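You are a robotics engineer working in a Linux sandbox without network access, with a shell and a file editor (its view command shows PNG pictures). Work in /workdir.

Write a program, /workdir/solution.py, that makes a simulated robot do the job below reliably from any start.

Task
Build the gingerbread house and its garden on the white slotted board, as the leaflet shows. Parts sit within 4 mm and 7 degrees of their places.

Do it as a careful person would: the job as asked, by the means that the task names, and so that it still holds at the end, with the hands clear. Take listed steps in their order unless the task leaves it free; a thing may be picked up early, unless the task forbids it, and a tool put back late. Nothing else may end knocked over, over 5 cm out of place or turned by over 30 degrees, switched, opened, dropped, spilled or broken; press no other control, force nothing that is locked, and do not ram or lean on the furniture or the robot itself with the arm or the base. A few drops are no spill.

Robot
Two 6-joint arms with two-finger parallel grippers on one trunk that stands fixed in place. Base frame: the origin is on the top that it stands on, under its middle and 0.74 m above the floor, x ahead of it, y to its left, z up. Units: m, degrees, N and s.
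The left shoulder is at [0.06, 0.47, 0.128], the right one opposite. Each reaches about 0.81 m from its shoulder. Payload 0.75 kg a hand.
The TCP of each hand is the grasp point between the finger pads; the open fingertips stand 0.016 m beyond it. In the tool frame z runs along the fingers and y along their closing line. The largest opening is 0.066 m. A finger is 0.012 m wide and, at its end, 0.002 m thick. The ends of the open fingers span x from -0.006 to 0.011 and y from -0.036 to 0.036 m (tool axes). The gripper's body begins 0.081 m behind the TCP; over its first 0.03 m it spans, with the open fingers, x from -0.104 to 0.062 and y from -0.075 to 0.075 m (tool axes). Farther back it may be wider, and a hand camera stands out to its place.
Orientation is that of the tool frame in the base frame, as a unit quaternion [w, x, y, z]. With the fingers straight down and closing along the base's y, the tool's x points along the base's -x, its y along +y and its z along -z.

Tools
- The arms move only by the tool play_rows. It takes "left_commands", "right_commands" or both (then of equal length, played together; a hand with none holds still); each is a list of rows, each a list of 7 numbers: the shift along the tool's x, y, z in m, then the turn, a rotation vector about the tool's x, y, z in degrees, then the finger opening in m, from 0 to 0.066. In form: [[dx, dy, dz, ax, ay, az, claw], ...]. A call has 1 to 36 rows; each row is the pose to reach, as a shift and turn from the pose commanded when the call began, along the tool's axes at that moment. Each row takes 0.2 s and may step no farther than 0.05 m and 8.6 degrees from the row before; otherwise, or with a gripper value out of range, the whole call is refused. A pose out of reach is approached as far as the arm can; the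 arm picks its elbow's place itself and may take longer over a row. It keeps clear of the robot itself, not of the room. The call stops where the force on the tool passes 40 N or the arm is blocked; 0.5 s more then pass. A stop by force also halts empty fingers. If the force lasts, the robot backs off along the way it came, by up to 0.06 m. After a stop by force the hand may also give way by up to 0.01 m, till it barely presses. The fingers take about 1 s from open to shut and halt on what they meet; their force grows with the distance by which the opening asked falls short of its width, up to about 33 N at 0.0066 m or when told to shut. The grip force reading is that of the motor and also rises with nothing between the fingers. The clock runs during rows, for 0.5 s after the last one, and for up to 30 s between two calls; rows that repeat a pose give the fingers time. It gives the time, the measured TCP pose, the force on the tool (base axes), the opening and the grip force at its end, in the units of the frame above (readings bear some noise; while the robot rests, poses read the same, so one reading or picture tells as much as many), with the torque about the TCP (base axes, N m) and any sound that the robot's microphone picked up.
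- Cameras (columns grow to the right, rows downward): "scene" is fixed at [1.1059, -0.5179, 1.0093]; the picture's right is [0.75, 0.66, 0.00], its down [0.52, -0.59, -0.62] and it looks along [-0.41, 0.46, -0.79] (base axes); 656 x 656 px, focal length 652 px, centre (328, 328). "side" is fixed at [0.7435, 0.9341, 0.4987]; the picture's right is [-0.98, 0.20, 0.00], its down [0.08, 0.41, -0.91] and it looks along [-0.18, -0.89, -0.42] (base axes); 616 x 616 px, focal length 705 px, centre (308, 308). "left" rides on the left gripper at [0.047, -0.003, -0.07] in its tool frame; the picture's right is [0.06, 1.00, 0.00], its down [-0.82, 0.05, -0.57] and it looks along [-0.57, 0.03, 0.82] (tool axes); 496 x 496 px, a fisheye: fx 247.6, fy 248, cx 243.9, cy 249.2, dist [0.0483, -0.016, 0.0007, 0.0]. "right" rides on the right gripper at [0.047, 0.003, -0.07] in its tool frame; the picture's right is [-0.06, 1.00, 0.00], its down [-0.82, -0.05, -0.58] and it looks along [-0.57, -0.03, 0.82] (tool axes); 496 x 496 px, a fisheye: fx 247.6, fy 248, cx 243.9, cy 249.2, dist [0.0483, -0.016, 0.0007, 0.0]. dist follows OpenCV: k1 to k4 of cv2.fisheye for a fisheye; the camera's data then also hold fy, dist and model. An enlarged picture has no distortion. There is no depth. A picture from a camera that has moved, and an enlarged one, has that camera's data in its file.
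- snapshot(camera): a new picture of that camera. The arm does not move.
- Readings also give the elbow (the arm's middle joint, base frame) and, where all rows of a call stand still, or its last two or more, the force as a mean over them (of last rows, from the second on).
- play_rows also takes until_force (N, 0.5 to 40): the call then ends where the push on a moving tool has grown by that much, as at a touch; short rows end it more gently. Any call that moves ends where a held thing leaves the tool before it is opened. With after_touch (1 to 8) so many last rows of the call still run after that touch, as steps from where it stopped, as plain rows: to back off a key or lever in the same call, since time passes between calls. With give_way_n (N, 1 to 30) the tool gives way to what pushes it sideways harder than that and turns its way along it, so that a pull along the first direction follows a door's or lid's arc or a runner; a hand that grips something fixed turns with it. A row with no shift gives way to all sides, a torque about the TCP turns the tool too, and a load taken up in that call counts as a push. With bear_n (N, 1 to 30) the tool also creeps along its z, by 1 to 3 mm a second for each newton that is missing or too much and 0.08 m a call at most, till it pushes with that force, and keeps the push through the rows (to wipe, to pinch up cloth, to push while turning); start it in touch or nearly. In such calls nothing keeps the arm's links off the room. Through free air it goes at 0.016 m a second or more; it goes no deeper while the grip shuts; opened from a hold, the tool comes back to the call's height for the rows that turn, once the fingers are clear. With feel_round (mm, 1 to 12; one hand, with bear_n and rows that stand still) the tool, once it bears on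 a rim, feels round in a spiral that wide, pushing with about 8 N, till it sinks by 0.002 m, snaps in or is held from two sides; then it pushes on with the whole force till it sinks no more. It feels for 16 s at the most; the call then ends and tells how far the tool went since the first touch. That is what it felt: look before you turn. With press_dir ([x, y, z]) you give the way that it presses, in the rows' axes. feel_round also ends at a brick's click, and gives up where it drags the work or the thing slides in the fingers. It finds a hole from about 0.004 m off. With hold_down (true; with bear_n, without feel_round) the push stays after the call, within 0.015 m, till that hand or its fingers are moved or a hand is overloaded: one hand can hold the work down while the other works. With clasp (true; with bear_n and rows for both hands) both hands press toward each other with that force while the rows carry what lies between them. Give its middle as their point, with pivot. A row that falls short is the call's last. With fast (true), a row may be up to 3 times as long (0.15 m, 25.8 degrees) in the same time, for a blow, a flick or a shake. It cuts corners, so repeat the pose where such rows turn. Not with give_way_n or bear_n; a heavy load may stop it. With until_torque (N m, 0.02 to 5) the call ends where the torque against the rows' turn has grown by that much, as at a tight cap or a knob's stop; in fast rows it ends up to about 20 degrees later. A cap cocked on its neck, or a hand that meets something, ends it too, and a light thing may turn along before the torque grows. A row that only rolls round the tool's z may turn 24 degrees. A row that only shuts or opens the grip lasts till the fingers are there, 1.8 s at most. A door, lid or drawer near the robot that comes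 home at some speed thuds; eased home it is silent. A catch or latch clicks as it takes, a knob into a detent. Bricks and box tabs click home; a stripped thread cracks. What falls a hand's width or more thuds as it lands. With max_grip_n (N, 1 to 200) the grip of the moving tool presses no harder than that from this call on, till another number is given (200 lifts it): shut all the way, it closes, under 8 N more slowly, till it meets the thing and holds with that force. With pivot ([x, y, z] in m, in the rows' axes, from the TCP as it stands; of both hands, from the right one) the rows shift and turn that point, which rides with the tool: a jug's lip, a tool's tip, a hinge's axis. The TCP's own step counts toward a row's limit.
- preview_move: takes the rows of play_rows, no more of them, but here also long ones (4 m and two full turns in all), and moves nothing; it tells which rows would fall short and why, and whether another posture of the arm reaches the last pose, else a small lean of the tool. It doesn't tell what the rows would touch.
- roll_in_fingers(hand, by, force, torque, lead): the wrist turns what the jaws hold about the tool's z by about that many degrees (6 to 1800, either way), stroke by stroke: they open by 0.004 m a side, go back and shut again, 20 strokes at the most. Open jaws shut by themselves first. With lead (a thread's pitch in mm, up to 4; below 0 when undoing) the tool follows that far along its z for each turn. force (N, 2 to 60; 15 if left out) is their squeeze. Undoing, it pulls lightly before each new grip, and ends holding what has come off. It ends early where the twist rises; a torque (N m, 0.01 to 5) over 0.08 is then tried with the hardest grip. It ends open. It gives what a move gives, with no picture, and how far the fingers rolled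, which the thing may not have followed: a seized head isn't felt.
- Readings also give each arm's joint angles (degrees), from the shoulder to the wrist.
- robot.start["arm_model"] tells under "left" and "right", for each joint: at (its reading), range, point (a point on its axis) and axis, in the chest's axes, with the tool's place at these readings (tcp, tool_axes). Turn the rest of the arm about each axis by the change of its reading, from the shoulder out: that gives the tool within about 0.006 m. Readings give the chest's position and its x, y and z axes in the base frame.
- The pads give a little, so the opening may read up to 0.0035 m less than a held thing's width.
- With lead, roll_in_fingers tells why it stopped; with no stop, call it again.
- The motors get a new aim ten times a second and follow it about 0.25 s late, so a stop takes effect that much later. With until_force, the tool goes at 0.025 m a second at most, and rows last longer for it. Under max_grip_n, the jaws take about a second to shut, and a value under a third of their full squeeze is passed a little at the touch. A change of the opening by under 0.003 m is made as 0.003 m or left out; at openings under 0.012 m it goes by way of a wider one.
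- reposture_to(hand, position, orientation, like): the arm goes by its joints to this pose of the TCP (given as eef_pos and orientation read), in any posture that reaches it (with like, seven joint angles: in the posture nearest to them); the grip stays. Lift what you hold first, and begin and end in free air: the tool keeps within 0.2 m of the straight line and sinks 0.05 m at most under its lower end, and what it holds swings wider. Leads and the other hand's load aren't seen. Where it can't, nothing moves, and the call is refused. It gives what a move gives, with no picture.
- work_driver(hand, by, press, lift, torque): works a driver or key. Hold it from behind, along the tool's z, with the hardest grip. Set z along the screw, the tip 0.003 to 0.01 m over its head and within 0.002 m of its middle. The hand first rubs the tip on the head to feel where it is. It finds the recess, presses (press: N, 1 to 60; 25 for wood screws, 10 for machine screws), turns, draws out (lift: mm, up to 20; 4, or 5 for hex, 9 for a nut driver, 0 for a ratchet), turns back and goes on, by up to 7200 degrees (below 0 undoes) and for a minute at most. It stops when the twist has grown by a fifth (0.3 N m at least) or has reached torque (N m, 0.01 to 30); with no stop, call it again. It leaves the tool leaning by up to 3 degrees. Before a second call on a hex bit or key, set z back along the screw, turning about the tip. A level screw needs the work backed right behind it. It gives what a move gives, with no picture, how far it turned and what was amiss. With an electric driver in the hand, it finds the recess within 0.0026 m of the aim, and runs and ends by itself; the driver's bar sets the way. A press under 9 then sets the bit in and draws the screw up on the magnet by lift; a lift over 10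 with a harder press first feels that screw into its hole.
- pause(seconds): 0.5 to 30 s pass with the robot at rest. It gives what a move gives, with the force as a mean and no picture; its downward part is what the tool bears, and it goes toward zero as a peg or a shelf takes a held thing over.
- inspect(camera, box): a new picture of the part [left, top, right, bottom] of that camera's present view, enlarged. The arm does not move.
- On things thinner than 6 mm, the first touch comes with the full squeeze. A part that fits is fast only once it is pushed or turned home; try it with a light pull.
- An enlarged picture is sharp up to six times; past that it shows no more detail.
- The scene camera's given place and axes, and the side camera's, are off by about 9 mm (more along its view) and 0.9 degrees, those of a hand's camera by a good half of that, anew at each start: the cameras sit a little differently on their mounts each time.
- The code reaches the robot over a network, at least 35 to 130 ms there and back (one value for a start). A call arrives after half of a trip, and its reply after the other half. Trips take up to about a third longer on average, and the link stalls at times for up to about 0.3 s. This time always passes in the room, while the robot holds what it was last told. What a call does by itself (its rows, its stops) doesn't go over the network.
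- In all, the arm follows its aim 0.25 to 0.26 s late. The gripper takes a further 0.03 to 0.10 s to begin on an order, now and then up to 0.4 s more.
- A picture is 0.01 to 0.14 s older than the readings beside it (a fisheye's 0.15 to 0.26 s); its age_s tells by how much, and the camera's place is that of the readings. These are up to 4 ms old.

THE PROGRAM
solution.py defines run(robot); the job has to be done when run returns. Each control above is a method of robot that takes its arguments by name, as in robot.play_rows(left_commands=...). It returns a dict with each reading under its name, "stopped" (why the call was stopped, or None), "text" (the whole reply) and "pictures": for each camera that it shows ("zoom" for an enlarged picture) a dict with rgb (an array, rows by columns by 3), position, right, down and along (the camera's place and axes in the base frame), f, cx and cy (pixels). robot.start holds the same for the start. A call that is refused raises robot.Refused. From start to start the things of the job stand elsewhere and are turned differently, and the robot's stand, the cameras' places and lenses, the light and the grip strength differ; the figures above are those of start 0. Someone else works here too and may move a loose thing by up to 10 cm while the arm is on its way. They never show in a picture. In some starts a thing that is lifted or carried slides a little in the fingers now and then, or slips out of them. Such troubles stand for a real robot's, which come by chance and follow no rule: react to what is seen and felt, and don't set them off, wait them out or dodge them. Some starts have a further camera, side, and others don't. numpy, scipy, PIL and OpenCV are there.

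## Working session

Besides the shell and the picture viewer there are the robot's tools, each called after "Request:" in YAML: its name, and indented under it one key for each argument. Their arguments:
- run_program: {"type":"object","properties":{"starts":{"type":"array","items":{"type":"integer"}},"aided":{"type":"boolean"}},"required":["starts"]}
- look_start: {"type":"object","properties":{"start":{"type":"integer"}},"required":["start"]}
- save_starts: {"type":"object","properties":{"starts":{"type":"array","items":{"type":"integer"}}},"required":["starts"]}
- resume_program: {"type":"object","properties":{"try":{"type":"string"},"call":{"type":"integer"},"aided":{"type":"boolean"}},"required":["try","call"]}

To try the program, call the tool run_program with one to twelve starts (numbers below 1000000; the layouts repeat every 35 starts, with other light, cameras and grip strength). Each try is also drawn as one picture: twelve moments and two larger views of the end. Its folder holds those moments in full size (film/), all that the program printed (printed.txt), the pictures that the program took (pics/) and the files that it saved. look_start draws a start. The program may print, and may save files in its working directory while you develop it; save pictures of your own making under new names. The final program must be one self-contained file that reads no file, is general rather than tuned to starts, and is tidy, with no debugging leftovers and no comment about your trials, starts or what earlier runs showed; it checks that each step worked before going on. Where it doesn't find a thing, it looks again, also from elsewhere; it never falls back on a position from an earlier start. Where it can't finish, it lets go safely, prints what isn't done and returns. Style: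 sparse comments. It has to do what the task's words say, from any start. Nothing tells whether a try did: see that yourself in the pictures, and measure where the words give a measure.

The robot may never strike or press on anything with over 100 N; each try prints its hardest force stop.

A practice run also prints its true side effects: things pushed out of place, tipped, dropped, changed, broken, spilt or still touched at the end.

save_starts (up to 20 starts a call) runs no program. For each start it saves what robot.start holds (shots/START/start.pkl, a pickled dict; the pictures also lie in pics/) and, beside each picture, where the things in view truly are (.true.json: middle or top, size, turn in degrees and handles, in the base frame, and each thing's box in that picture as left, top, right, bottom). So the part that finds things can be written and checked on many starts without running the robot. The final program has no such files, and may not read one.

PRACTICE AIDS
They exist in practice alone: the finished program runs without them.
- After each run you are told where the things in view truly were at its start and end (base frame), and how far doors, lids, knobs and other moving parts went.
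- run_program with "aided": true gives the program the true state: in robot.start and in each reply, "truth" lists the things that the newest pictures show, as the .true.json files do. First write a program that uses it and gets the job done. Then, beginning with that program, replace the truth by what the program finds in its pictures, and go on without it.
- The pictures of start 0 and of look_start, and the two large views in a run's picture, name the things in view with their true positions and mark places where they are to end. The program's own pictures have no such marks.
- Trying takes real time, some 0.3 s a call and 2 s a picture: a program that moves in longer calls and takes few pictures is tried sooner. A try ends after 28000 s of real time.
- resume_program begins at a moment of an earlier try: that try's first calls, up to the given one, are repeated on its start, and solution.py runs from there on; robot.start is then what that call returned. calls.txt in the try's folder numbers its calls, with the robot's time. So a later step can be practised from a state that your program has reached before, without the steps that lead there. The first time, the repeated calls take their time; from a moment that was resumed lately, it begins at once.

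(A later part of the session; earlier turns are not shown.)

View /workdir/v/a.png

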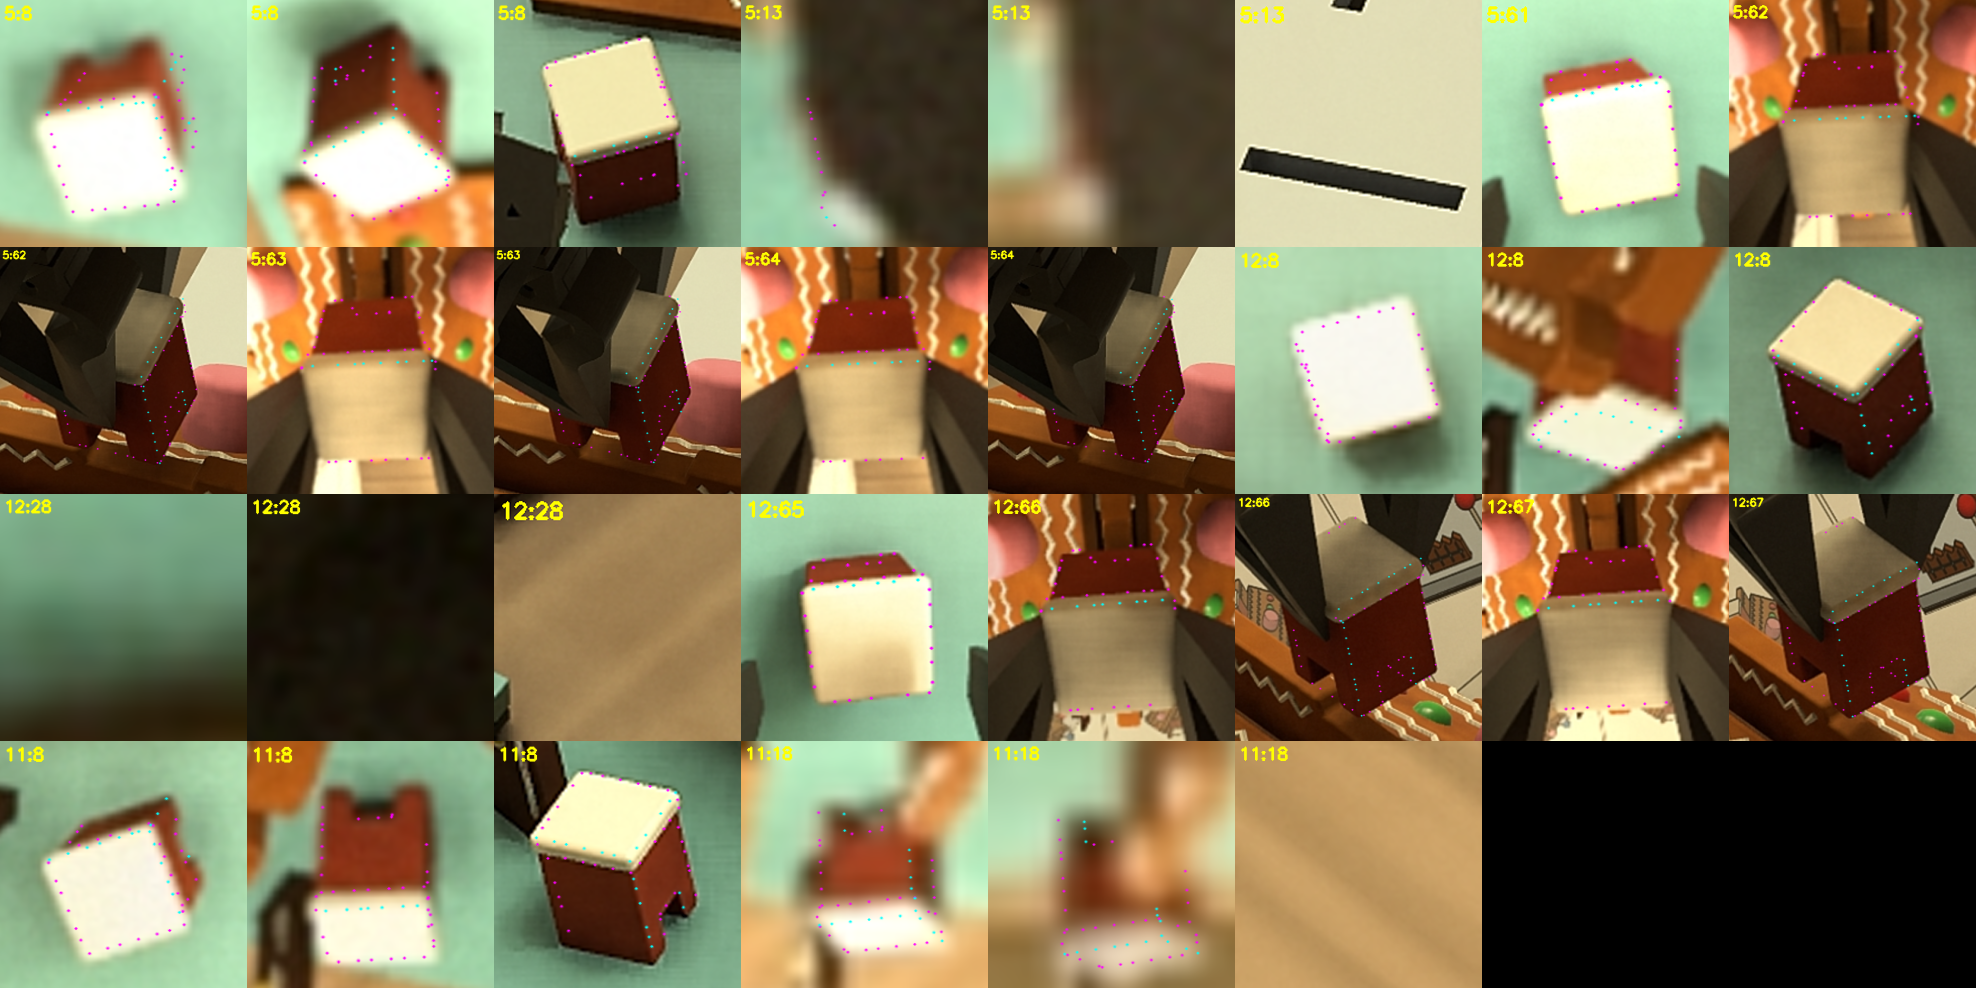

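```bash
cd /workdir && ls && wc -l src/*
```

```text
all.py
armdata.pkl
build.py
colours.npy
cpinfo.py
dev.py
e1.py
e2.py
e3.py
e4.py
ed.py
feas.py
fric.pkl
geo1
geo2
geo3
handeye.pkl
lagfit.py
lg.sh
lib0.py
log.txt
mock.py
mont.py
pics
rect.py
rect2.py
rect3.py
runs
shots
show.py
sim.py
solution.py
src
start0
t1.py
t10.py
t11.py
t12.py
t13.py
t14.py
t15.py
t16.py
t17.py
t18.py
t19.py
t2.py
t20.py
t3.py
t4.py
t5.py
t6.py
t7.py
t8.py
t9.py
top.py
truth.py
v
world0.pkl
world10.pkl
world3.pkl
world7.pkl
x1.py
x2.py
x3.py
   331 src/a_geom.py
   342 src/b_vision.py
   143 src/c_find.py
   250 src/d_arm.py
   139 src/e_plan.py
   239 src/f_world.py
   232 src/g_hands.py
   170 src/h_push.py
   107 src/i_job.py
    81 src/z_debug.txt
  2034 total
```

```bash
cd /workdir && cat src/a_geom.py src/b_vision.py
```

```text
"""Builds the gingerbread house and its garden. Lengths are in mm, angles in radians."""
import functools
import itertools

import cv2
import numpy as np
from scipy.spatial import ConvexHull
from scipy.spatial.transform import Rotation

cv2.setNumThreads(1)
norm = np.linalg.norm
rad = np.radians
DEG = np.pi / 180
UP = np.array([0., 0, 1])


# ---------------------------------------------------------------- poses

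def turn(axis, angle):
    i, j = ((1, 2), (2, 0), (0, 1))[axis]
    T = np.zeros(np.shape(angle) + (4, 4))
    T[..., axis, axis] = T[..., 3, 3] = 1
    T[..., i, i] = T[..., j, j] = np.cos(angle)
    T[..., j, i] = np.sin(angle)
    T[..., i, j] = -T[..., j, i]
    return T


def shift(x=0., y=0., z=0.):
    T = np.eye(4)
    T[:3, 3] = x, y, z
    return T


def at(x, y, z=0., yaw=0.):
    return shift(x, y, z) @ turn(2, rad(yaw))


def inv(T):
    I = np.zeros_like(T)
    I[..., :3, :3] = np.swapaxes(T[..., :3, :3], -1, -2)
    I[..., :3, 3:] = -I[..., :3, :3] @ T[..., :3, 3:]
    I[..., 3, 3] = 1
    return I


def apply(T, points):
    return np.asarray(points) @ np.swapaxes(T[..., :3, :3], -1, -2) + (T[:3, 3] if T.ndim == 2 else T[..., None, :3, 3])


def from_twist(v):
    T = shift(*v[:3])
    T[:3, :3] = Rotation.from_rotvec(v[3:]).as_matrix()
    return T


def to_twist(T):
    return np.r_[T[:3, 3], Rotation.from_matrix(T[:3, :3]).as_rotvec()]


def about(point, T):
    return shift(*point) @ T @ shift(*-np.asarray(point, float))


def blend(A, B, k):
    return A @ from_twist(k * to_twist(inv(A) @ B))


def apart(A, B):
    v = to_twist(inv(A) @ B)
    return norm(v[:3]), norm(v[3:])


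def unit(v):
    return v / np.maximum(norm(v, axis=-1, keepdims=True), 1e-12)


def wrap(a):
    return (a + np.pi) % (2 * np.pi) - np.pi


def spread(*sigma):
    """The covariance of a pose from its six deviations in mm and degrees."""
    return np.diag(np.square(np.multiply(sigma, [1, 1, 1, DEG, DEG, DEG])))


def adjoint(T):
    R = T[:3, :3]
    return np.block([[R, np.cross(T[:3, 3], R.T).T], [np.zeros((3, 3)), R]])


def yaw_of(T):
    return np.arctan2(T[1, 0], T[0, 0])


# ---------------------------------------------------------------- shapes

TEAL, WHITE, GINGER, GREEN, RED, PINK, BLUE, DARK, WOOD, CREAM, ANY = COLOURS = range(11)


class Shape:
    """A union of convex pieces, each given as (corner points, colour), with samples along its edges."""

    def __init__(self, pieces, rims=(), ball=None, step=1.5, bevel=1., grain=4.):
        self.ball, self.bevel = ball, bevel
        self.pieces = [(np.array(p, float), ball[2] if c is None else c) for p, c in pieces]
        planes, edges = [], []
        for points, colour in pieces:
            faces, lines = self.facets(np.array(points, float))
            planes.append(faces)
            edges += [(*line, colour, False) for line in lines if colour is not None]
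        for outline, z, colour in rims:
            for a, b in zip(outline, np.roll(outline, -1, 0)):
                edges.append((np.r_[a, z], np.r_[b, z], UP, unit(np.r_[a[1] - b[1], b[0] - a[0], 0]), colour, True))
        self.planes = np.vstack(planes).astype(np.float32)
        self.first = np.cumsum([0] + [len(p) for p in planes[:-1]])
        self.corners = np.vstack([p for p, _ in pieces]).astype(float)
        self.low, self.high = self.corners.min(0), self.corners.max(0)
        self.centre = (self.low + self.high) / 2
        self.radius = norm(self.corners - self.centre, axis=1).max()
        rows = []
        for a, b, n1, n2, colour, rim in edges:
            n = max(1, round(norm(b - a) / step))
            line = np.r_[unit(b - a), n1, n2, colour, rim, norm(b - a) / n]
            rows.append(np.c_[a + np.outer((np.arange(n) + .5) / n, b - a), np.tile(line, (n, 1))])
        rows = np.vstack(rows)
        p, n1, n2 = rows[:, :3], rows[:, 6:9], rows[:, 9:12]
        buried = np.min([self.distance(p + .3 * unit(d)) for d in (n1 + n2, n1 - n2, n2 - n1)], 0) < 0
        self.edges = rows[~buried | (rows[:, 13] > 0)]
        cloud = np.vstack([self.corners, self.edges[self.edges[:, 13] == 0, :3]])
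        self.cloud = cloud[np.unique(np.floor(cloud / grain + .31), axis=0, return_index=True)[1]]

    @staticmethod
    def facets(points):
        hull = ConvexHull(points)
        eq = hull.equations
        lines = []
        for i, neighbours in enumerate(hull.neighbors):
            for k, j in enumerate(neighbours):
                if i < j and eq[i, :3] @ eq[j, :3] < .9995:
                    a, b = points[np.delete(hull.simplices[i], k)]
                    lines.append((a, b, eq[i, :3], eq[j, :3]))
        return eq[np.unique(eq.round(3) + 0., axis=0, return_index=True)[1]], lines

    @functools.lru_cache(None)
    def skin(self, count):
        """Samples of the surface: point, normal, colour and area."""
        rows = []
        for points, colour in self.pieces:
            hull = ConvexHull(points)
            for t, eq in zip(points[hull.simplices], hull.equations):
                rows.append(np.r_[t.ravel(), eq[:3], colour, norm(np.cross(t[1] - t[0], t[2] - t[0])) / 2])
        rows, i = np.array(rows), np.arange(count) + .5
        area = np.cumsum(rows[:, 13])
        rows = rows[np.searchsorted(area, i / count * area[-1])]
        a, b = i * .754878 % 1, i * .56984 % 1
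        weights = np.c_[np.minimum(a, b), np.abs(a - b), 1 - np.maximum(a, b)]
        p = np.einsum('nk,nki->ni', weights, rows[:, :9].reshape(-1, 3, 3))
        return np.c_[p, rows[:, 9:13], np.full(count, area[-1] / count)][self.distance(p + .3 * rows[:, 9:12]) > 0]

    def heights(self, points):
        return points.astype(np.float32) @ self.planes[:, :3].T + self.planes[:, 3]

    def distance(self, points):
        return np.maximum.reduceat(self.heights(points), self.first, axis=-1).min(-1)

    def entry(self, points, eye, margin=0.):
        """For each piece, how far along the way from each point to the eye it is left (-1 if missed)."""
        b = self.heights(points) - margin
        slope = self.heights(eye) - margin - b
        t = -b / np.where(np.abs(slope) < 1e-6, 1e-6, slope)
        enter = np.maximum.reduceat(np.where(slope <= -1e-6, t, 0), self.first, axis=1)
        leave = np.minimum.reduceat(np.where(slope > -1e-6, t, 1), self.first, axis=1)
        return np.where(np.maximum(enter, 0) < np.minimum(leave, 1), leave, -1)


def box(x, y, z):
    return list(itertools.product(*[(-v, v) if np.isscalar(v) else v for v in (x, y, z)]))


def arc(radius, z, first=-90, last=90):
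    return [(radius * np.cos(a), z + radius * np.sin(a)) for a in rad(np.arange(first, last + 1, 15))]


def rod(radius, z0, z1):
    return [(x, y, z) for x, y in arc(radius, 0, 0, 345) for z in (z0, z1)]


def plate(colour, whole, paired=()):
    """An 8 mm biscuit from half outlines (x, z) that span its middle or stand on both sides of it."""
    pieces = [[(s * x, y, z) for x, z in half for s in (-1, 1) for y in (-4, 4)] for half in whole]
    pieces += [[(s * x, y, z) for x, z in half for y in (-4, 4)] for half in paired for s in (-1, 1)]
    return Shape([(p, colour) for p in pieces])


def lollipop(colour):
    ring = [(np.cos(a), np.sin(a)) for a in rad(np.arange(0, 360, 45))]
    ball = [(BALL * np.cos(e) * x, BALL * np.cos(e) * y, STICK + BALL * np.sin(e))
            for e in rad([-68, -23, 23, 68]) for x, y in ring]
    return Shape([(rod(1.7, 0, 1) + rod(2.75, 2, STICK), WHITE), (ball, None)], ball=(np.array([0, 0, STICK]), BALL, colour))


def slotted(size, colour, seats, extra=()):
    rims = []
    for kind, T in seats:
        half = TAB.get(kind, 0) + .3
        if kind in TAB:
            rims.append((apply(T, [(-half, -4.3, 0), (half, -4.3, 0), (half, 4.3, 0), (-half, 4.3, 0)])[:, :2],
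                         size[2], colour))
        elif not extra:
            rims.append((T[:2, 3] + np.array(arc(2.8, 0, 0, 345))[::2], size[2], colour))
    return Shape([(box(size[0] / 2, size[1] / 2, (5.5, size[2])), colour), *extra], rims, step=2., bevel=0., grain=8.)


BALL, STICK = 10.9, 51.
LOLLIPOPS = {'blue lollipop': BLUE, 'red lollipop': RED, 'green lollipop': GREEN}
TAB = {'wall': 30, 'gable': 45, 'door': 14, 'ridge': 59, 'notched tree': 15, 'pointed tree': 15,
       'snowman': 13, 'man': 13, 'fence': 25}
BOARD_TOP, RACK_TOP, FLOOR = 20., 14., 6.
HOUSE = at(-20, 35, FLOOR, 90)
ROOF = turn(0, rad(40)) @ shift(0, 32, 0)

# The leaflet's steps in order: each part and its place on the board.
STEPS = [
    ('wall', at(-59, 35, FLOOR, 90)), ('wall', at(19, 35, FLOOR, 90)),
    ('gable', at(-20, 80, FLOOR)), ('gable', at(-20, -10, FLOOR)),
    ('door', at(-20, -22.7, FLOOR)),
    ('roof', HOUSE @ shift(0, -55, 66.5) @ ROOF), ('roof', HOUSE @ at(0, 55, 66.5, 180) @ ROOF),
    ('ridge', HOUSE @ shift(z=86)), ('chimney', HOUSE @ shift(z=115)),
    ('notched tree', at(95, 55, FLOOR)), ('pointed tree', at(95, 55, BOARD_TOP, 90)),
    ('snowman', at(106, -22, FLOOR)), ('man', at(52, -32, FLOOR)),
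    ('blue lollipop', at(-115, 50, FLOOR)), ('red lollipop', at(-52, -52, FLOOR)),
    ('green lollipop', at(10, -52, FLOOR)),
    ('fence', at(-123, -45, FLOOR, 90)), ('fence', at(-90, -84, FLOOR)),
    ('fence', at(35, -84, FLOOR)), ('fence', at(98, -84, FLOOR))]
BOARD_SEATS = [(k, T) for k, T in STEPS if T[2, 3] == FLOOR]
RACK_SEATS = {
    'house rack': [(k, at(x, y, 5, 90)) for k, x, y in (
        ('wall', -40, -88), ('wall', -100, 88), ('gable', -40, 55), ('gable', -100, -55),
        ('door', 18, -112), ('ridge', 18, 65))],
    'garden rack': [(k, at(x, y, 5, 90)) for k, x, y in (
        ('notched tree', -80, -55), ('pointed tree', -80, 55), ('fence', 28, -82), ('man', 28, 0),
        ('snowman', 28, 80), ('fence', 82, -82), ('fence', 82, 0), ('fence', 82, 82),
        ('green lollipop', -26, -75), ('blue lollipop', -26, 0), ('red lollipop', -26, 75))]}

SHAPES = {
    'board': slotted((270, 200, BOARD_TOP), WHITE, BOARD_SEATS),
    'house rack': slotted((270, 280, RACK_TOP), TEAL, RACK_SEATS['house rack']),
    'garden rack': slotted((220, 240, RACK_TOP), TEAL, RACK_SEATS['garden rack'],
                           [(box((-34, -18), (y - 8, y + 8), (10, 22)), TEAL) for y in (-75, 0, 75)]),
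    'leaflet': Shape([([(x, y, z) for y in (-209, 209) for x, z in ((0, 0), (-150, 262), (-160, 0))], WHITE)],
                     step=3., bevel=0., grain=12.),
    'wall': plate(GINGER, [[(30, 0), (30, 20)], [(40, 14.3), (40, 72)]]),
    'gable': plate(GINGER, [[(45, 0), (45, 60)], [(45, 50.3), (57.3, 59.7), (55, 66.5), (22.2, 94)]],
                   [[(4.5, 90), (4.5, 100), (7.5, 103), (11.5, 103), (27, 90)],
                    [(57.3, 59.7), (64.5, 68.8), (60.7, 72), (51.5, 63.1)]]),
    'door': plate(DARK, [[(14, 0)] + arc(14, 44, 0)]),
    'ridge': plate(GINGER, [[(59, 6.3), (59, 38)], [(38, 0), (40, 2), (40, 10)]],
                   [[(52, 0), (50, 2), (50, 10), (59, 10), (59, 0)],
                    [(12.5, 30), (12.5, 40), (14.5, 42), (59, 42), (59, 30)]]),
    'notched tree': plate(GREEN, [[(15, 0), (15, 30)], [(30.5, 22), (17.3, 48.3)]],
                          [[(4.5, 44), (25.5, 44), (14, 65.7), (4.5, 65.7)],
                           [(4.5, 60), (18.5, 65.7), (8.5, 83.5), (6.5, 83.5), (4.5, 81.5)]]),
    'pointed tree': plate(GREEN, [[(23.1, 35.3), (14.3, 52.5)], [(18.5, 52.5), (0, 82)]],
                          [[(6.5, 0), (4.5, 2), (4.5, 12), (15, 12), (15, 0)],
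                           [(4.5, 8.5), (31, 8.5), (17.1, 35.3), (4.5, 35.3)],
                           [(4.5, 30.7), (25.5, 30.7), (20.7, 40), (4.5, 40)]]),
    'snowman': plate(CREAM, [[(13, 0), (13, 20)], arc(17, 29), arc(11, 53)]),
    'man': plate(GINGER, [[(13, 0), (13, 17), (8, 31)], [(8, 25), (8, 50)], [(8, 37.5), (19, 40), (21, 44), (19.5, 48), (8, 48.5)], arc(9.2, 57)]),
    'fence': plate(GINGER, [[(25, 0), (25, 36.5)]],
                   [[(x - 6.25, 36.5), (x, 43), (x + 6.25, 36.5), (x, 30)] for x in (6.25, 18.75)]),
    'roof': Shape([(box(59, 31.5, (0, 6)), GINGER), (rod(11, 4, 23.4), PINK)]),
    'chimney': Shape([(box(11, 11, (9, 28)), RED), (box(11, (4.5, 11), (0, 12)), RED),
                      (box(11, (-11, -4.5), (0, 12)), RED), (box(12, 12, (28, 33)), WHITE)]),
    **{kind: lollipop(colour) for kind, colour in LOLLIPOPS.items()}}


def section(x0, x1, y0, y1, z):
    return box((x0, x1), (y0, y1), (z,))


# The gripper in its tool frame; the finger is the one on the +y side, shut.
KNUCKLE = section(-16.8, 17.3, 4.5, 20.6, -28)
FINGER_TIP = section(-1.2, 8.5, .1, 1.8, 15.5) + KNUCKLE
FINGER_ROOT = KNUCKLE + section(-21, 29, 6.2, 26, -44) + section(-24, 29, 7.7, 26, -58) + section(-16, 24, 8, 26, -78)
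FINGERS = [Shape([(np.array(p) * [1, side, 1], DARK) for p in (FINGER_TIP, FINGER_ROOT)], bevel=0.) for side in (1, -1)]
PALM = [Shape([(box(*size), DARK)], step=8., grain=8.) for size in (
    ((46, 66), 8, (-88, -66)), ((-14, 26), 75, (-105, -73)), ((-28, 37), 27, (-215, -88)),
    ((-104, -50), 24, (-140, -92)), ((-50, -28), 15, (-135, -110)))]
LINKS = [Shape([(box(*size), DARK)], step=15., grain=15.) for size in (((-80, 25), 40, (0, 330)), (28, 35, (-20, 310)))]
PAD = np.array([3.7, 0, 12])


class Body:
    """A thing, a tool or a camera, posed in the frame of its parent."""

    def __init__(self, kind, T, parent=None, shape=None):
        self.kind, self.parent, self.shape = kind, parent, shape or SHAPES.get(kind)
        self.pivot = np.zeros(3) if self.shape is None else self.shape.centre
        self.T, self.cov, self.margin = T, np.zeros((6, 6)), .5

    @property
    def T(self):
        return self.rel if self.parent is None else self.parent.T @ self.rel

    @T.setter
    def T(self, T):
        self.rel = T if self.parent is None else inv(self.parent.T) @ T

    @property
    def centre(self):
        return apply(self.T, self.shape.centre)

    def attach(self, parent):
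        T, self.parent = self.T, parent
        self.T = T

    def doubt(self, *sigma, frame=None):
        A = np.eye(6) if frame is None else adjoint(inv(self.T @ shift(*self.pivot)) @ frame)
        self.cov = self.cov + A @ spread(*sigma) @ A.T

    def frozen(self):
        twin = Body(self.kind, self.T, None, self.shape)
        twin.margin = self.margin
        return twin

    def line(self):
        return [self] + ([] if self.parent is None else self.parent.line())

    def distance(self, points):
        return self.shape.distance(apply(inv(self.T), points))


# ---------------------------------------------------------------- vision

# Colour clusters: class, then mean and spread of log(R/G), log(B/G) and log brightness.
CLUSTERS = [
    (TEAL, -.26, -.24, 4.8, .06, .06, .4), (TEAL, -.25, -.3, 3.8, .09, .1, .45),
    (WHITE, .02, -.19, 5.35, .04, .08, .17), (WHITE, .07, -.31, 4.8, .045, .09, .4),
    (GINGER, .6, -1.17, 3.35, .09, .22, .3), (GINGER, .53, -.97, 4.4, .09, .19, .33), (GINGER, .44, -.75, 4.1, .08, .13, .55),
    (GREEN, -.38, -1.13, 3.5, .17, .24, .45), (GREEN, -.58, -1.0, 4.3, .14, .2, .4), (GREEN, -.18, -.75, 4.0, .11, .17, .55),
< truncated lines 342-395 >
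......, 2:], -1e-3)

    def inside(self, u, border=4):
        ok = np.all((u > border) & (u < self.size - 1 - border), -1)
        return ok if self.dist is None else ok & (norm((u - self.c) / self.f, axis=-1) < 1.07)

    def colour(self, colour, blur=0):
        """How much each pixel looks like this colour class."""
        if not self.maps:
            log = np.log(cv2.GaussianBlur(self.rgb, (0, 0), .6) + 6)
            r, g, b = cv2.split(log)
            features = r - g, b - g, (r + g + b) / 3
            like = np.zeros((len(COLOURS),) + r.shape, np.float32)
            for c, *numbers in CLUSTERS:
                d = 1 + sum(np.square((x - m) / s) for x, m, s in zip(features, numbers, numbers[3:])) / 5
                like[c] += 1 / (np.square(np.square(d)) * np.float32(np.prod(numbers[3:]) ** .5))
            total = like[:CREAM].sum(0) + 1e-3
            like[CREAM] /= like[CREAM] + total / 2
            like[:CREAM] /= total
            like[ANY] = 1
            self.maps = {(c, 0): m for c, m in enumerate(like)}
        if (colour, blur) not in self.maps:
            self.maps[colour, blur] = cv2.GaussianBlur(self.maps[colour, 0], (0, 0), blur)
        return self.maps[colour, blur]

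    def freeze(self):
        self.camera, self.shade = self.camera.frozen(), [body.frozen() for body in self.shade]
        return self

    def shaded(self):
        u = np.stack(np.meshgrid(*[np.arange(2., n, 4) for n in self.size]), -1)
        points = self.camera.T[:3, 3] + self.rays(u).reshape(-1, 3) * max(self.camera.T[2, 3] * 1.3, 200)
        mask = self.hidden(points, []).reshape(u.shape[:2]).astype(np.uint8)
        return cv2.resize(mask, tuple(self.size), interpolation=cv2.INTER_NEAREST)

    def hidden(self, points, blockers, owner=None):
        eye = self.camera.T[:3, 3]
        ray = points - eye
        length = norm(ray, axis=1)
        out = np.zeros(len(points), bool)
        for body in blockers + self.shade:
            margin = 0 if body is owner else body.margin
            c = body.centre - eye
            along = np.clip(ray @ c / length, 0, length)
            near = np.flatnonzero(~out & (norm(ray * (along / length)[:, None] - c, axis=1) < body.shape.radius + margin))
            if len(near):
                I = inv(body.T)
                out[near] = body.shape.entry(apply(I, points[near]), apply(I, eye), margin).max(1) >= 0
        return out

    def edges(self, body, blockers, spacing):
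        """Visible edge samples in the body's frame: point, direction, outward, colour, is outline."""
        shape, T = body.shape, body.T
        eye = apply(inv(T), self.camera.T[:3, 3])
        e = shape.edges
        sight = unit(eye - e[:, :3])
        f1, f2 = np.sum(sight * e[:, 6:9], 1), np.sum(sight * e[:, 9:12], 1)
        rim = e[:, 13] > 0
        outline = np.where(rim, f1 > .15, (f1 > 0) != (f2 > 0))
        crease = (np.minimum(f1, f2) > .12) & (np.sum(e[:, 6:9] * e[:, 9:12], 1) < .8) & ~rim
        outward = np.where(rim[:, None], e[:, 9:12], unit(e[:, 6:9] + e[:, 9:12]))
        across = unit(np.cross(e[:, 3:6], sight))
        across *= np.sign(np.sum(across * outward, 1))[:, None]
        rounding = across - (e[:, 6:9] + e[:, 9:12]) / (1 + np.sum(e[:, 6:9] * e[:, 9:12], 1))[:, None]
        rows = np.c_[e[:, :3] + shape.bevel * rounding * outline[:, None], e[:, 3:6], outward, e[:, 12], outline, e[:, 14],
                     unit(e[:, 6:9] + e[:, 9:12] * ~rim[:, None]) * (.25 + shape.bevel * outline[:, None])]
        rows = rows[outline | crease]
        if shape.ball:
            centre, radius, colour = shape.ball
            rows[:, 9] = ANY
            axis, d = unit(eye - centre), norm(eye - centre)
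            a = unit(np.cross(axis, [.3, .5, .8]))
            ring = np.array([np.cos(t) * a + np.sin(t) * np.cross(axis, a) for t in np.arange(48) * np.pi / 24])
            out = ring * np.sqrt(max(1 - (radius / d) ** 2, 0)) + axis * radius / d
            rows = np.vstack([rows, np.c_[centre + radius * out, np.cross(axis, ring), out,
                                          np.tile([colour, 1, radius * np.pi / 24], (48, 1)), out * .5]])
        p = apply(T, rows[:, :3])
        u = self.project(p)
        pixels = norm(self.project(p + rows[:, 3:6] @ T[:3, :3].T * .1) - u, axis=1) * 10 * rows[:, 11]
        keep = self.inside(u) & ((np.arange(len(u)) * .618034) % 1 < pixels / spacing)
        rows = rows[keep]
        return rows[~self.hidden(apply(T, rows[:, :3] + rows[:, 12:15]), blockers, body), :11]


class Fit:
    """Moves the free bodies so that the edges of the shown ones match the pictures.

    free maps each body to the covariance of its pose about its pivot.
    """

    def __init__(self, views, shown, free, blockers, spacing=4.):
        self.views, self.shown, self.blockers, self.spacing = views, shown, blockers, spacing
        self.free = list(free)
        self.start, self.turned = [body.rel for body in free], [np.eye(4) for _ in free]
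        self.root = np.zeros((6 * len(free),) * 2)
        for i, cov in enumerate(free.values()):
            values, axes = np.linalg.eigh(cov)
            self.root[6 * i:6 * i + 6, 6 * i:6 * i + 6] = axes * np.sqrt(np.maximum(values, 0))
        self.root = self.root[:, norm(self.root, axis=0) > 1e-5]
        self.x = np.zeros(self.root.shape[1])
        self.cov = np.eye(len(self.x))
        self.matched, self.seen, self.support = {}, {}, {}
        self.sample()

    def sample(self):
        self.sets = [(view, body, rows) for view in self.views for body in self.shown
                     for rows in [view.edges(body, self.blockers, self.spacing)] if len(rows)]

    def set(self, x, chosen=slice(None)):
        self.x = self.x.copy()
        self.x[chosen] = x
        for body, rel, v, turned in zip(self.free, self.start, (self.root @ self.x).reshape(-1, 6), self.turned):
            body.rel = rel @ about(body.pivot, from_twist(v)) @ turned

    def linear(self):
        """Pixels, outward normals, pixel Jacobians and pixels per mm of all samples."""
        out = []
        for view, body, rows in self.sets:
            T = body.T
            p = apply(T, rows[:, :3])
            u = view.project(p[:, None] + np.r_[np.zeros((1, 3)), np.eye(3) * .05])
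            u, dp = u[:, 0], (u[:, 1:] - u[:, :1]).transpose(0, 2, 1) * 20
            t = unit(np.einsum('nij,nj->ni', dp, rows[:, 3:6] @ T[:3, :3].T))
            n = t[:, ::-1] * [1, -1]
            n *= np.where(np.einsum('ni,nij,nj->n', n, dp, rows[:, 6:9] @ T[:3, :3].T) < 0, -1, 1)[:, None]
            J = np.zeros((len(p), 2, len(self.root)))
            for i, node in enumerate(self.free):
                sign = (node in body.line()) - (node in view.camera.line())
                if sign:
                    N = node.T
                    d = dp @ N[:3, :3] * sign
                    J[..., 6 * i:6 * i + 3] = d
                    J[..., 6 * i + 3:6 * i + 6] = np.cross((apply(inv(N), p) - node.pivot)[:, None], d)
            out.append((u, n, J @ self.root, norm(dp, axis=(1, 2)) / 1.41))
        return [np.concatenate(part) for part in zip(*out)]

    def groups(self, shown):
        """Indices of the outline samples of each view and colour."""
        found, first = {}, 0
        for view, body, rows in self.sets:
            for colour in np.unique(rows[:, 9]).astype(int) if body in shown else ():
                index = first + np.flatnonzero((rows[:, 9] == colour) & (rows[:, 10] > 0))
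                found[view, colour] = np.r_[found.get((view, colour), index[:0]), index]
            first += len(rows)
        return {key: index for key, index in found.items() if len(index)}

    def search(self, moved=None, shown=None, tries=240):
        """Coarse stage: a shrinking random search for the pose whose outlines enclose the right colours."""
        rng = np.random.default_rng(len(self.x))
        chosen = np.flatnonzero(np.abs(self.root[np.repeat([b in (moved or self.free) for b in self.free], 6)]).sum(0))
        block = np.ix_(chosen, chosen)
        mean, cov, one = self.x[chosen], self.cov[block], np.eye(len(chosen))
        for stage in range(15):
            if stage % 4 == 0:
                if stage:
                    self.set(mean, chosen)
                    self.sample()
                base, groups = mean, self.groups(shown or self.shown)
                if not groups:
                    return self
                u, n, J, _ = self.linear()
                stride = 1 + sum(map(len, groups.values())) // 260
                groups, J = {key: index[::stride] for key, index in groups.items()}, J[..., chosen]
                Jn = np.einsum('ni,nid->nd', n, J)[np.concatenate(list(groups.values()))]
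            width = np.sqrt(np.mean(np.sum(Jn @ cov * Jn, 1)))
            if width < (.7 if stage else 1.5):
                break
            blur = int(2 ** np.clip(np.round(np.log2(width * .3)), 0, 3))
            x = mean + rng.standard_normal((tries, len(mean))) @ np.linalg.cholesky(cov + 1e-9 * one).T
            x[0] = mean
            score = -.4 * np.sum(x * x, 1)
            for (view, colour), index in groups.items():
                w = u[index] + np.einsum('nid,kd->kni', J[index], x - base, optimize=True)
                image, d = view.colour(colour, blur), n[index] * blur * 1.6
                score += (lookup(image, w - d) - lookup(image, w + d)).sum(1) * stride
            best = x[np.argsort(-score)[:tries // 10]]
            weights = np.linspace(1, .1, len(best))
            step = best - mean
            mean = np.average(best, 0, weights)
            cov = .25 * cov + .6 * np.cov(best.T, aweights=weights).reshape(cov.shape) + .1 * step.T @ step / len(best)
        if stage:
            self.set(mean, chosen)
            self.cov[block] = np.linalg.inv(np.linalg.inv(9 * cov + 1e-9 * one) + one)
            self.sample()
        return self

    def aim(self, part, doubt):
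        """Turns a lollipop about its ball until its stick lies on a bar, which may be lighter or darker than its ground."""
        a, b = np.meshgrid(*[np.arange(-.5, .5, .018)] * 2)
        turns = about((0, 0, STICK), turn(0, a.ravel()) @ turn(1, b.ravel()))
        poses, ball = part.T @ turns, apply(part.T, (0, 0, STICK))
        axis = apply(poses, np.outer(np.linspace(2.75, STICK - BALL, 14), UP))
        score = -2 * (a * a + b * b).ravel() / doubt ** 2
        for view in self.views:
            eye = view.camera.T[:3, 3]
            sight = unit(axis - eye)
            side = unit(np.cross(sight, poses[:, None, :3, 2]))
            onward = np.cross(sight[:, :1], side[:, :1])

            def step(points, way):
                u = view.project(points[:, :, None] + way[:, :, None] * [[1.7], [3.8]])
                change = norm(np.diff(lookup(view.tone, u), axis=2)[:, :, 0], axis=-1)
                return change / (change + 12)

            seen = view.inside(view.project(axis)) & (norm(np.cross(sight, ball - eye), axis=-1) > BALL + 1)
            seen[seen] = ~view.hidden(axis[seen], [body for body in self.blockers if body is not part])
            bar = np.minimum(step(axis, side), step(axis, -side)) - .3
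            bar[:, :1] += 3 * (step(axis[:, :1], onward) - .4)
            score += np.sum(bar * seen, 1)
        log('   aim', score.max(), np.degrees([a.ravel()[score.argmax()], b.ravel()[score.argmax()]]), level=2)  #D
        i = self.free.index(part)
        self.turned[i] = self.turned[i] @ turns[score.argmax()]
        self.set(self.x)
        self.sample()

    def refine(self, rounds=5):
        """Fine stage: pairs each sample with a nearby colour step and solves for the poses."""
        reach = np.arange(-7, 8.)
        for k in range(rounds):
            if not self.sets:
                return self
            if k == 2:
                self.sample()
                if not self.sets:
                    return self
            u, n, J, scale = self.linear()
            J = np.einsum('ni,nid->nd', n, J)
            w = u[:, None] + reach[:, None] * n[:, None]
            side = (n[:, ::-1] * [1, -1])[:, None]
            profile, first = np.zeros(w.shape[:2] + (3,), np.float32), 0
            for view, _, rows in self.sets:
                i = slice(first, first + len(rows))
                profile[i] = sum(lookup(view.tone, w[i] + s * side[i]) for s in (-1, 0, 1)) / 3
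                first += len(rows)
            slope = norm(profile[:, 2:] - profile[:, :-2], axis=2)
            a, b, c = slope[:, :-2], slope[:, 1:-1], slope[:, 2:]
            offset = reach[2:-2] + np.clip(.5 * (a - c) / np.minimum(a - 2 * b + c, -1e-6), -.5, .5)
            strength = np.where((b > a) & (b >= c) & (b > 7), b / (b + 25), 0)
            outline = np.zeros(len(u), bool)
            for (view, colour), index in self.groups(self.shown).items():
                like = lookup(view.colour(colour), w[index])
                strength[index] *= np.clip(.45 + like[:, :-4] - .7 * like[:, 4:], .12, 1.2)
                outline[index] = True
            noise = np.hypot(.45, .15 * scale) * np.where(outline, 1, 1.6)
            width = np.hypot(noise * 1.6, np.sqrt(np.sum(J @ self.cov * J, 1)) + 2 * .4 ** k)
            merit = strength / (1 + (offset / width[:, None]) ** 2) ** 1.5
            pick = merit.argmax(1)
            r, sure = offset[np.arange(len(u)), pick], strength[np.arange(len(u)), pick]
            x = self.x
            for j in range(4):
                miss = (r - J @ (x - self.x)) / np.hypot(noise * 1.5, width * .5 ** j)
                weight = np.minimum(sure * 2, 1) / (1 + miss ** 2) ** 2 / noise ** 2 * self.spacing / 12
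                information = J.T * weight @ J
                x = np.linalg.solve(information + np.eye(len(x)), J.T * weight @ (r + J @ self.x))
            hit = (sure > .1) & (np.abs(r - J @ (x - self.x)) < 2 * noise)
            self.cov = np.linalg.inv(information + np.eye(len(x)))
            self.set(x)
        self.matched, self.seen, self.support, first = {}, {}, {}, 0
        for _, body, rows in self.sets:
            i = slice(first, first + len(rows))
            self.seen[body] = self.seen.get(body, 0) + outline[i].sum()
            self.matched[body] = self.matched.get(body, 0) + (hit & outline)[i].sum()
            self.support[body] = self.support.get(body, 0) + np.sum((hit * np.minimum(sure * 3, 1))[i] - .3)
            first += len(rows)
        self.residual = u, n, r, hit  #D
        return self

    def share(self, *bodies):
        """The part of these bodies' visible outlines that was found in the pictures."""
        return sum(self.matched.get(b, 0) for b in bodies) / (sum(self.seen.get(b, 0) for b in bodies) + 3)

    def covariance(self, body):
        root = self.root[6 * self.free.index(body):][:6]
        return root @ self.cov @ root.T

    def undo(self):
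        for body, rel in zip(self.free, self.start):
            body.rel = rel
```

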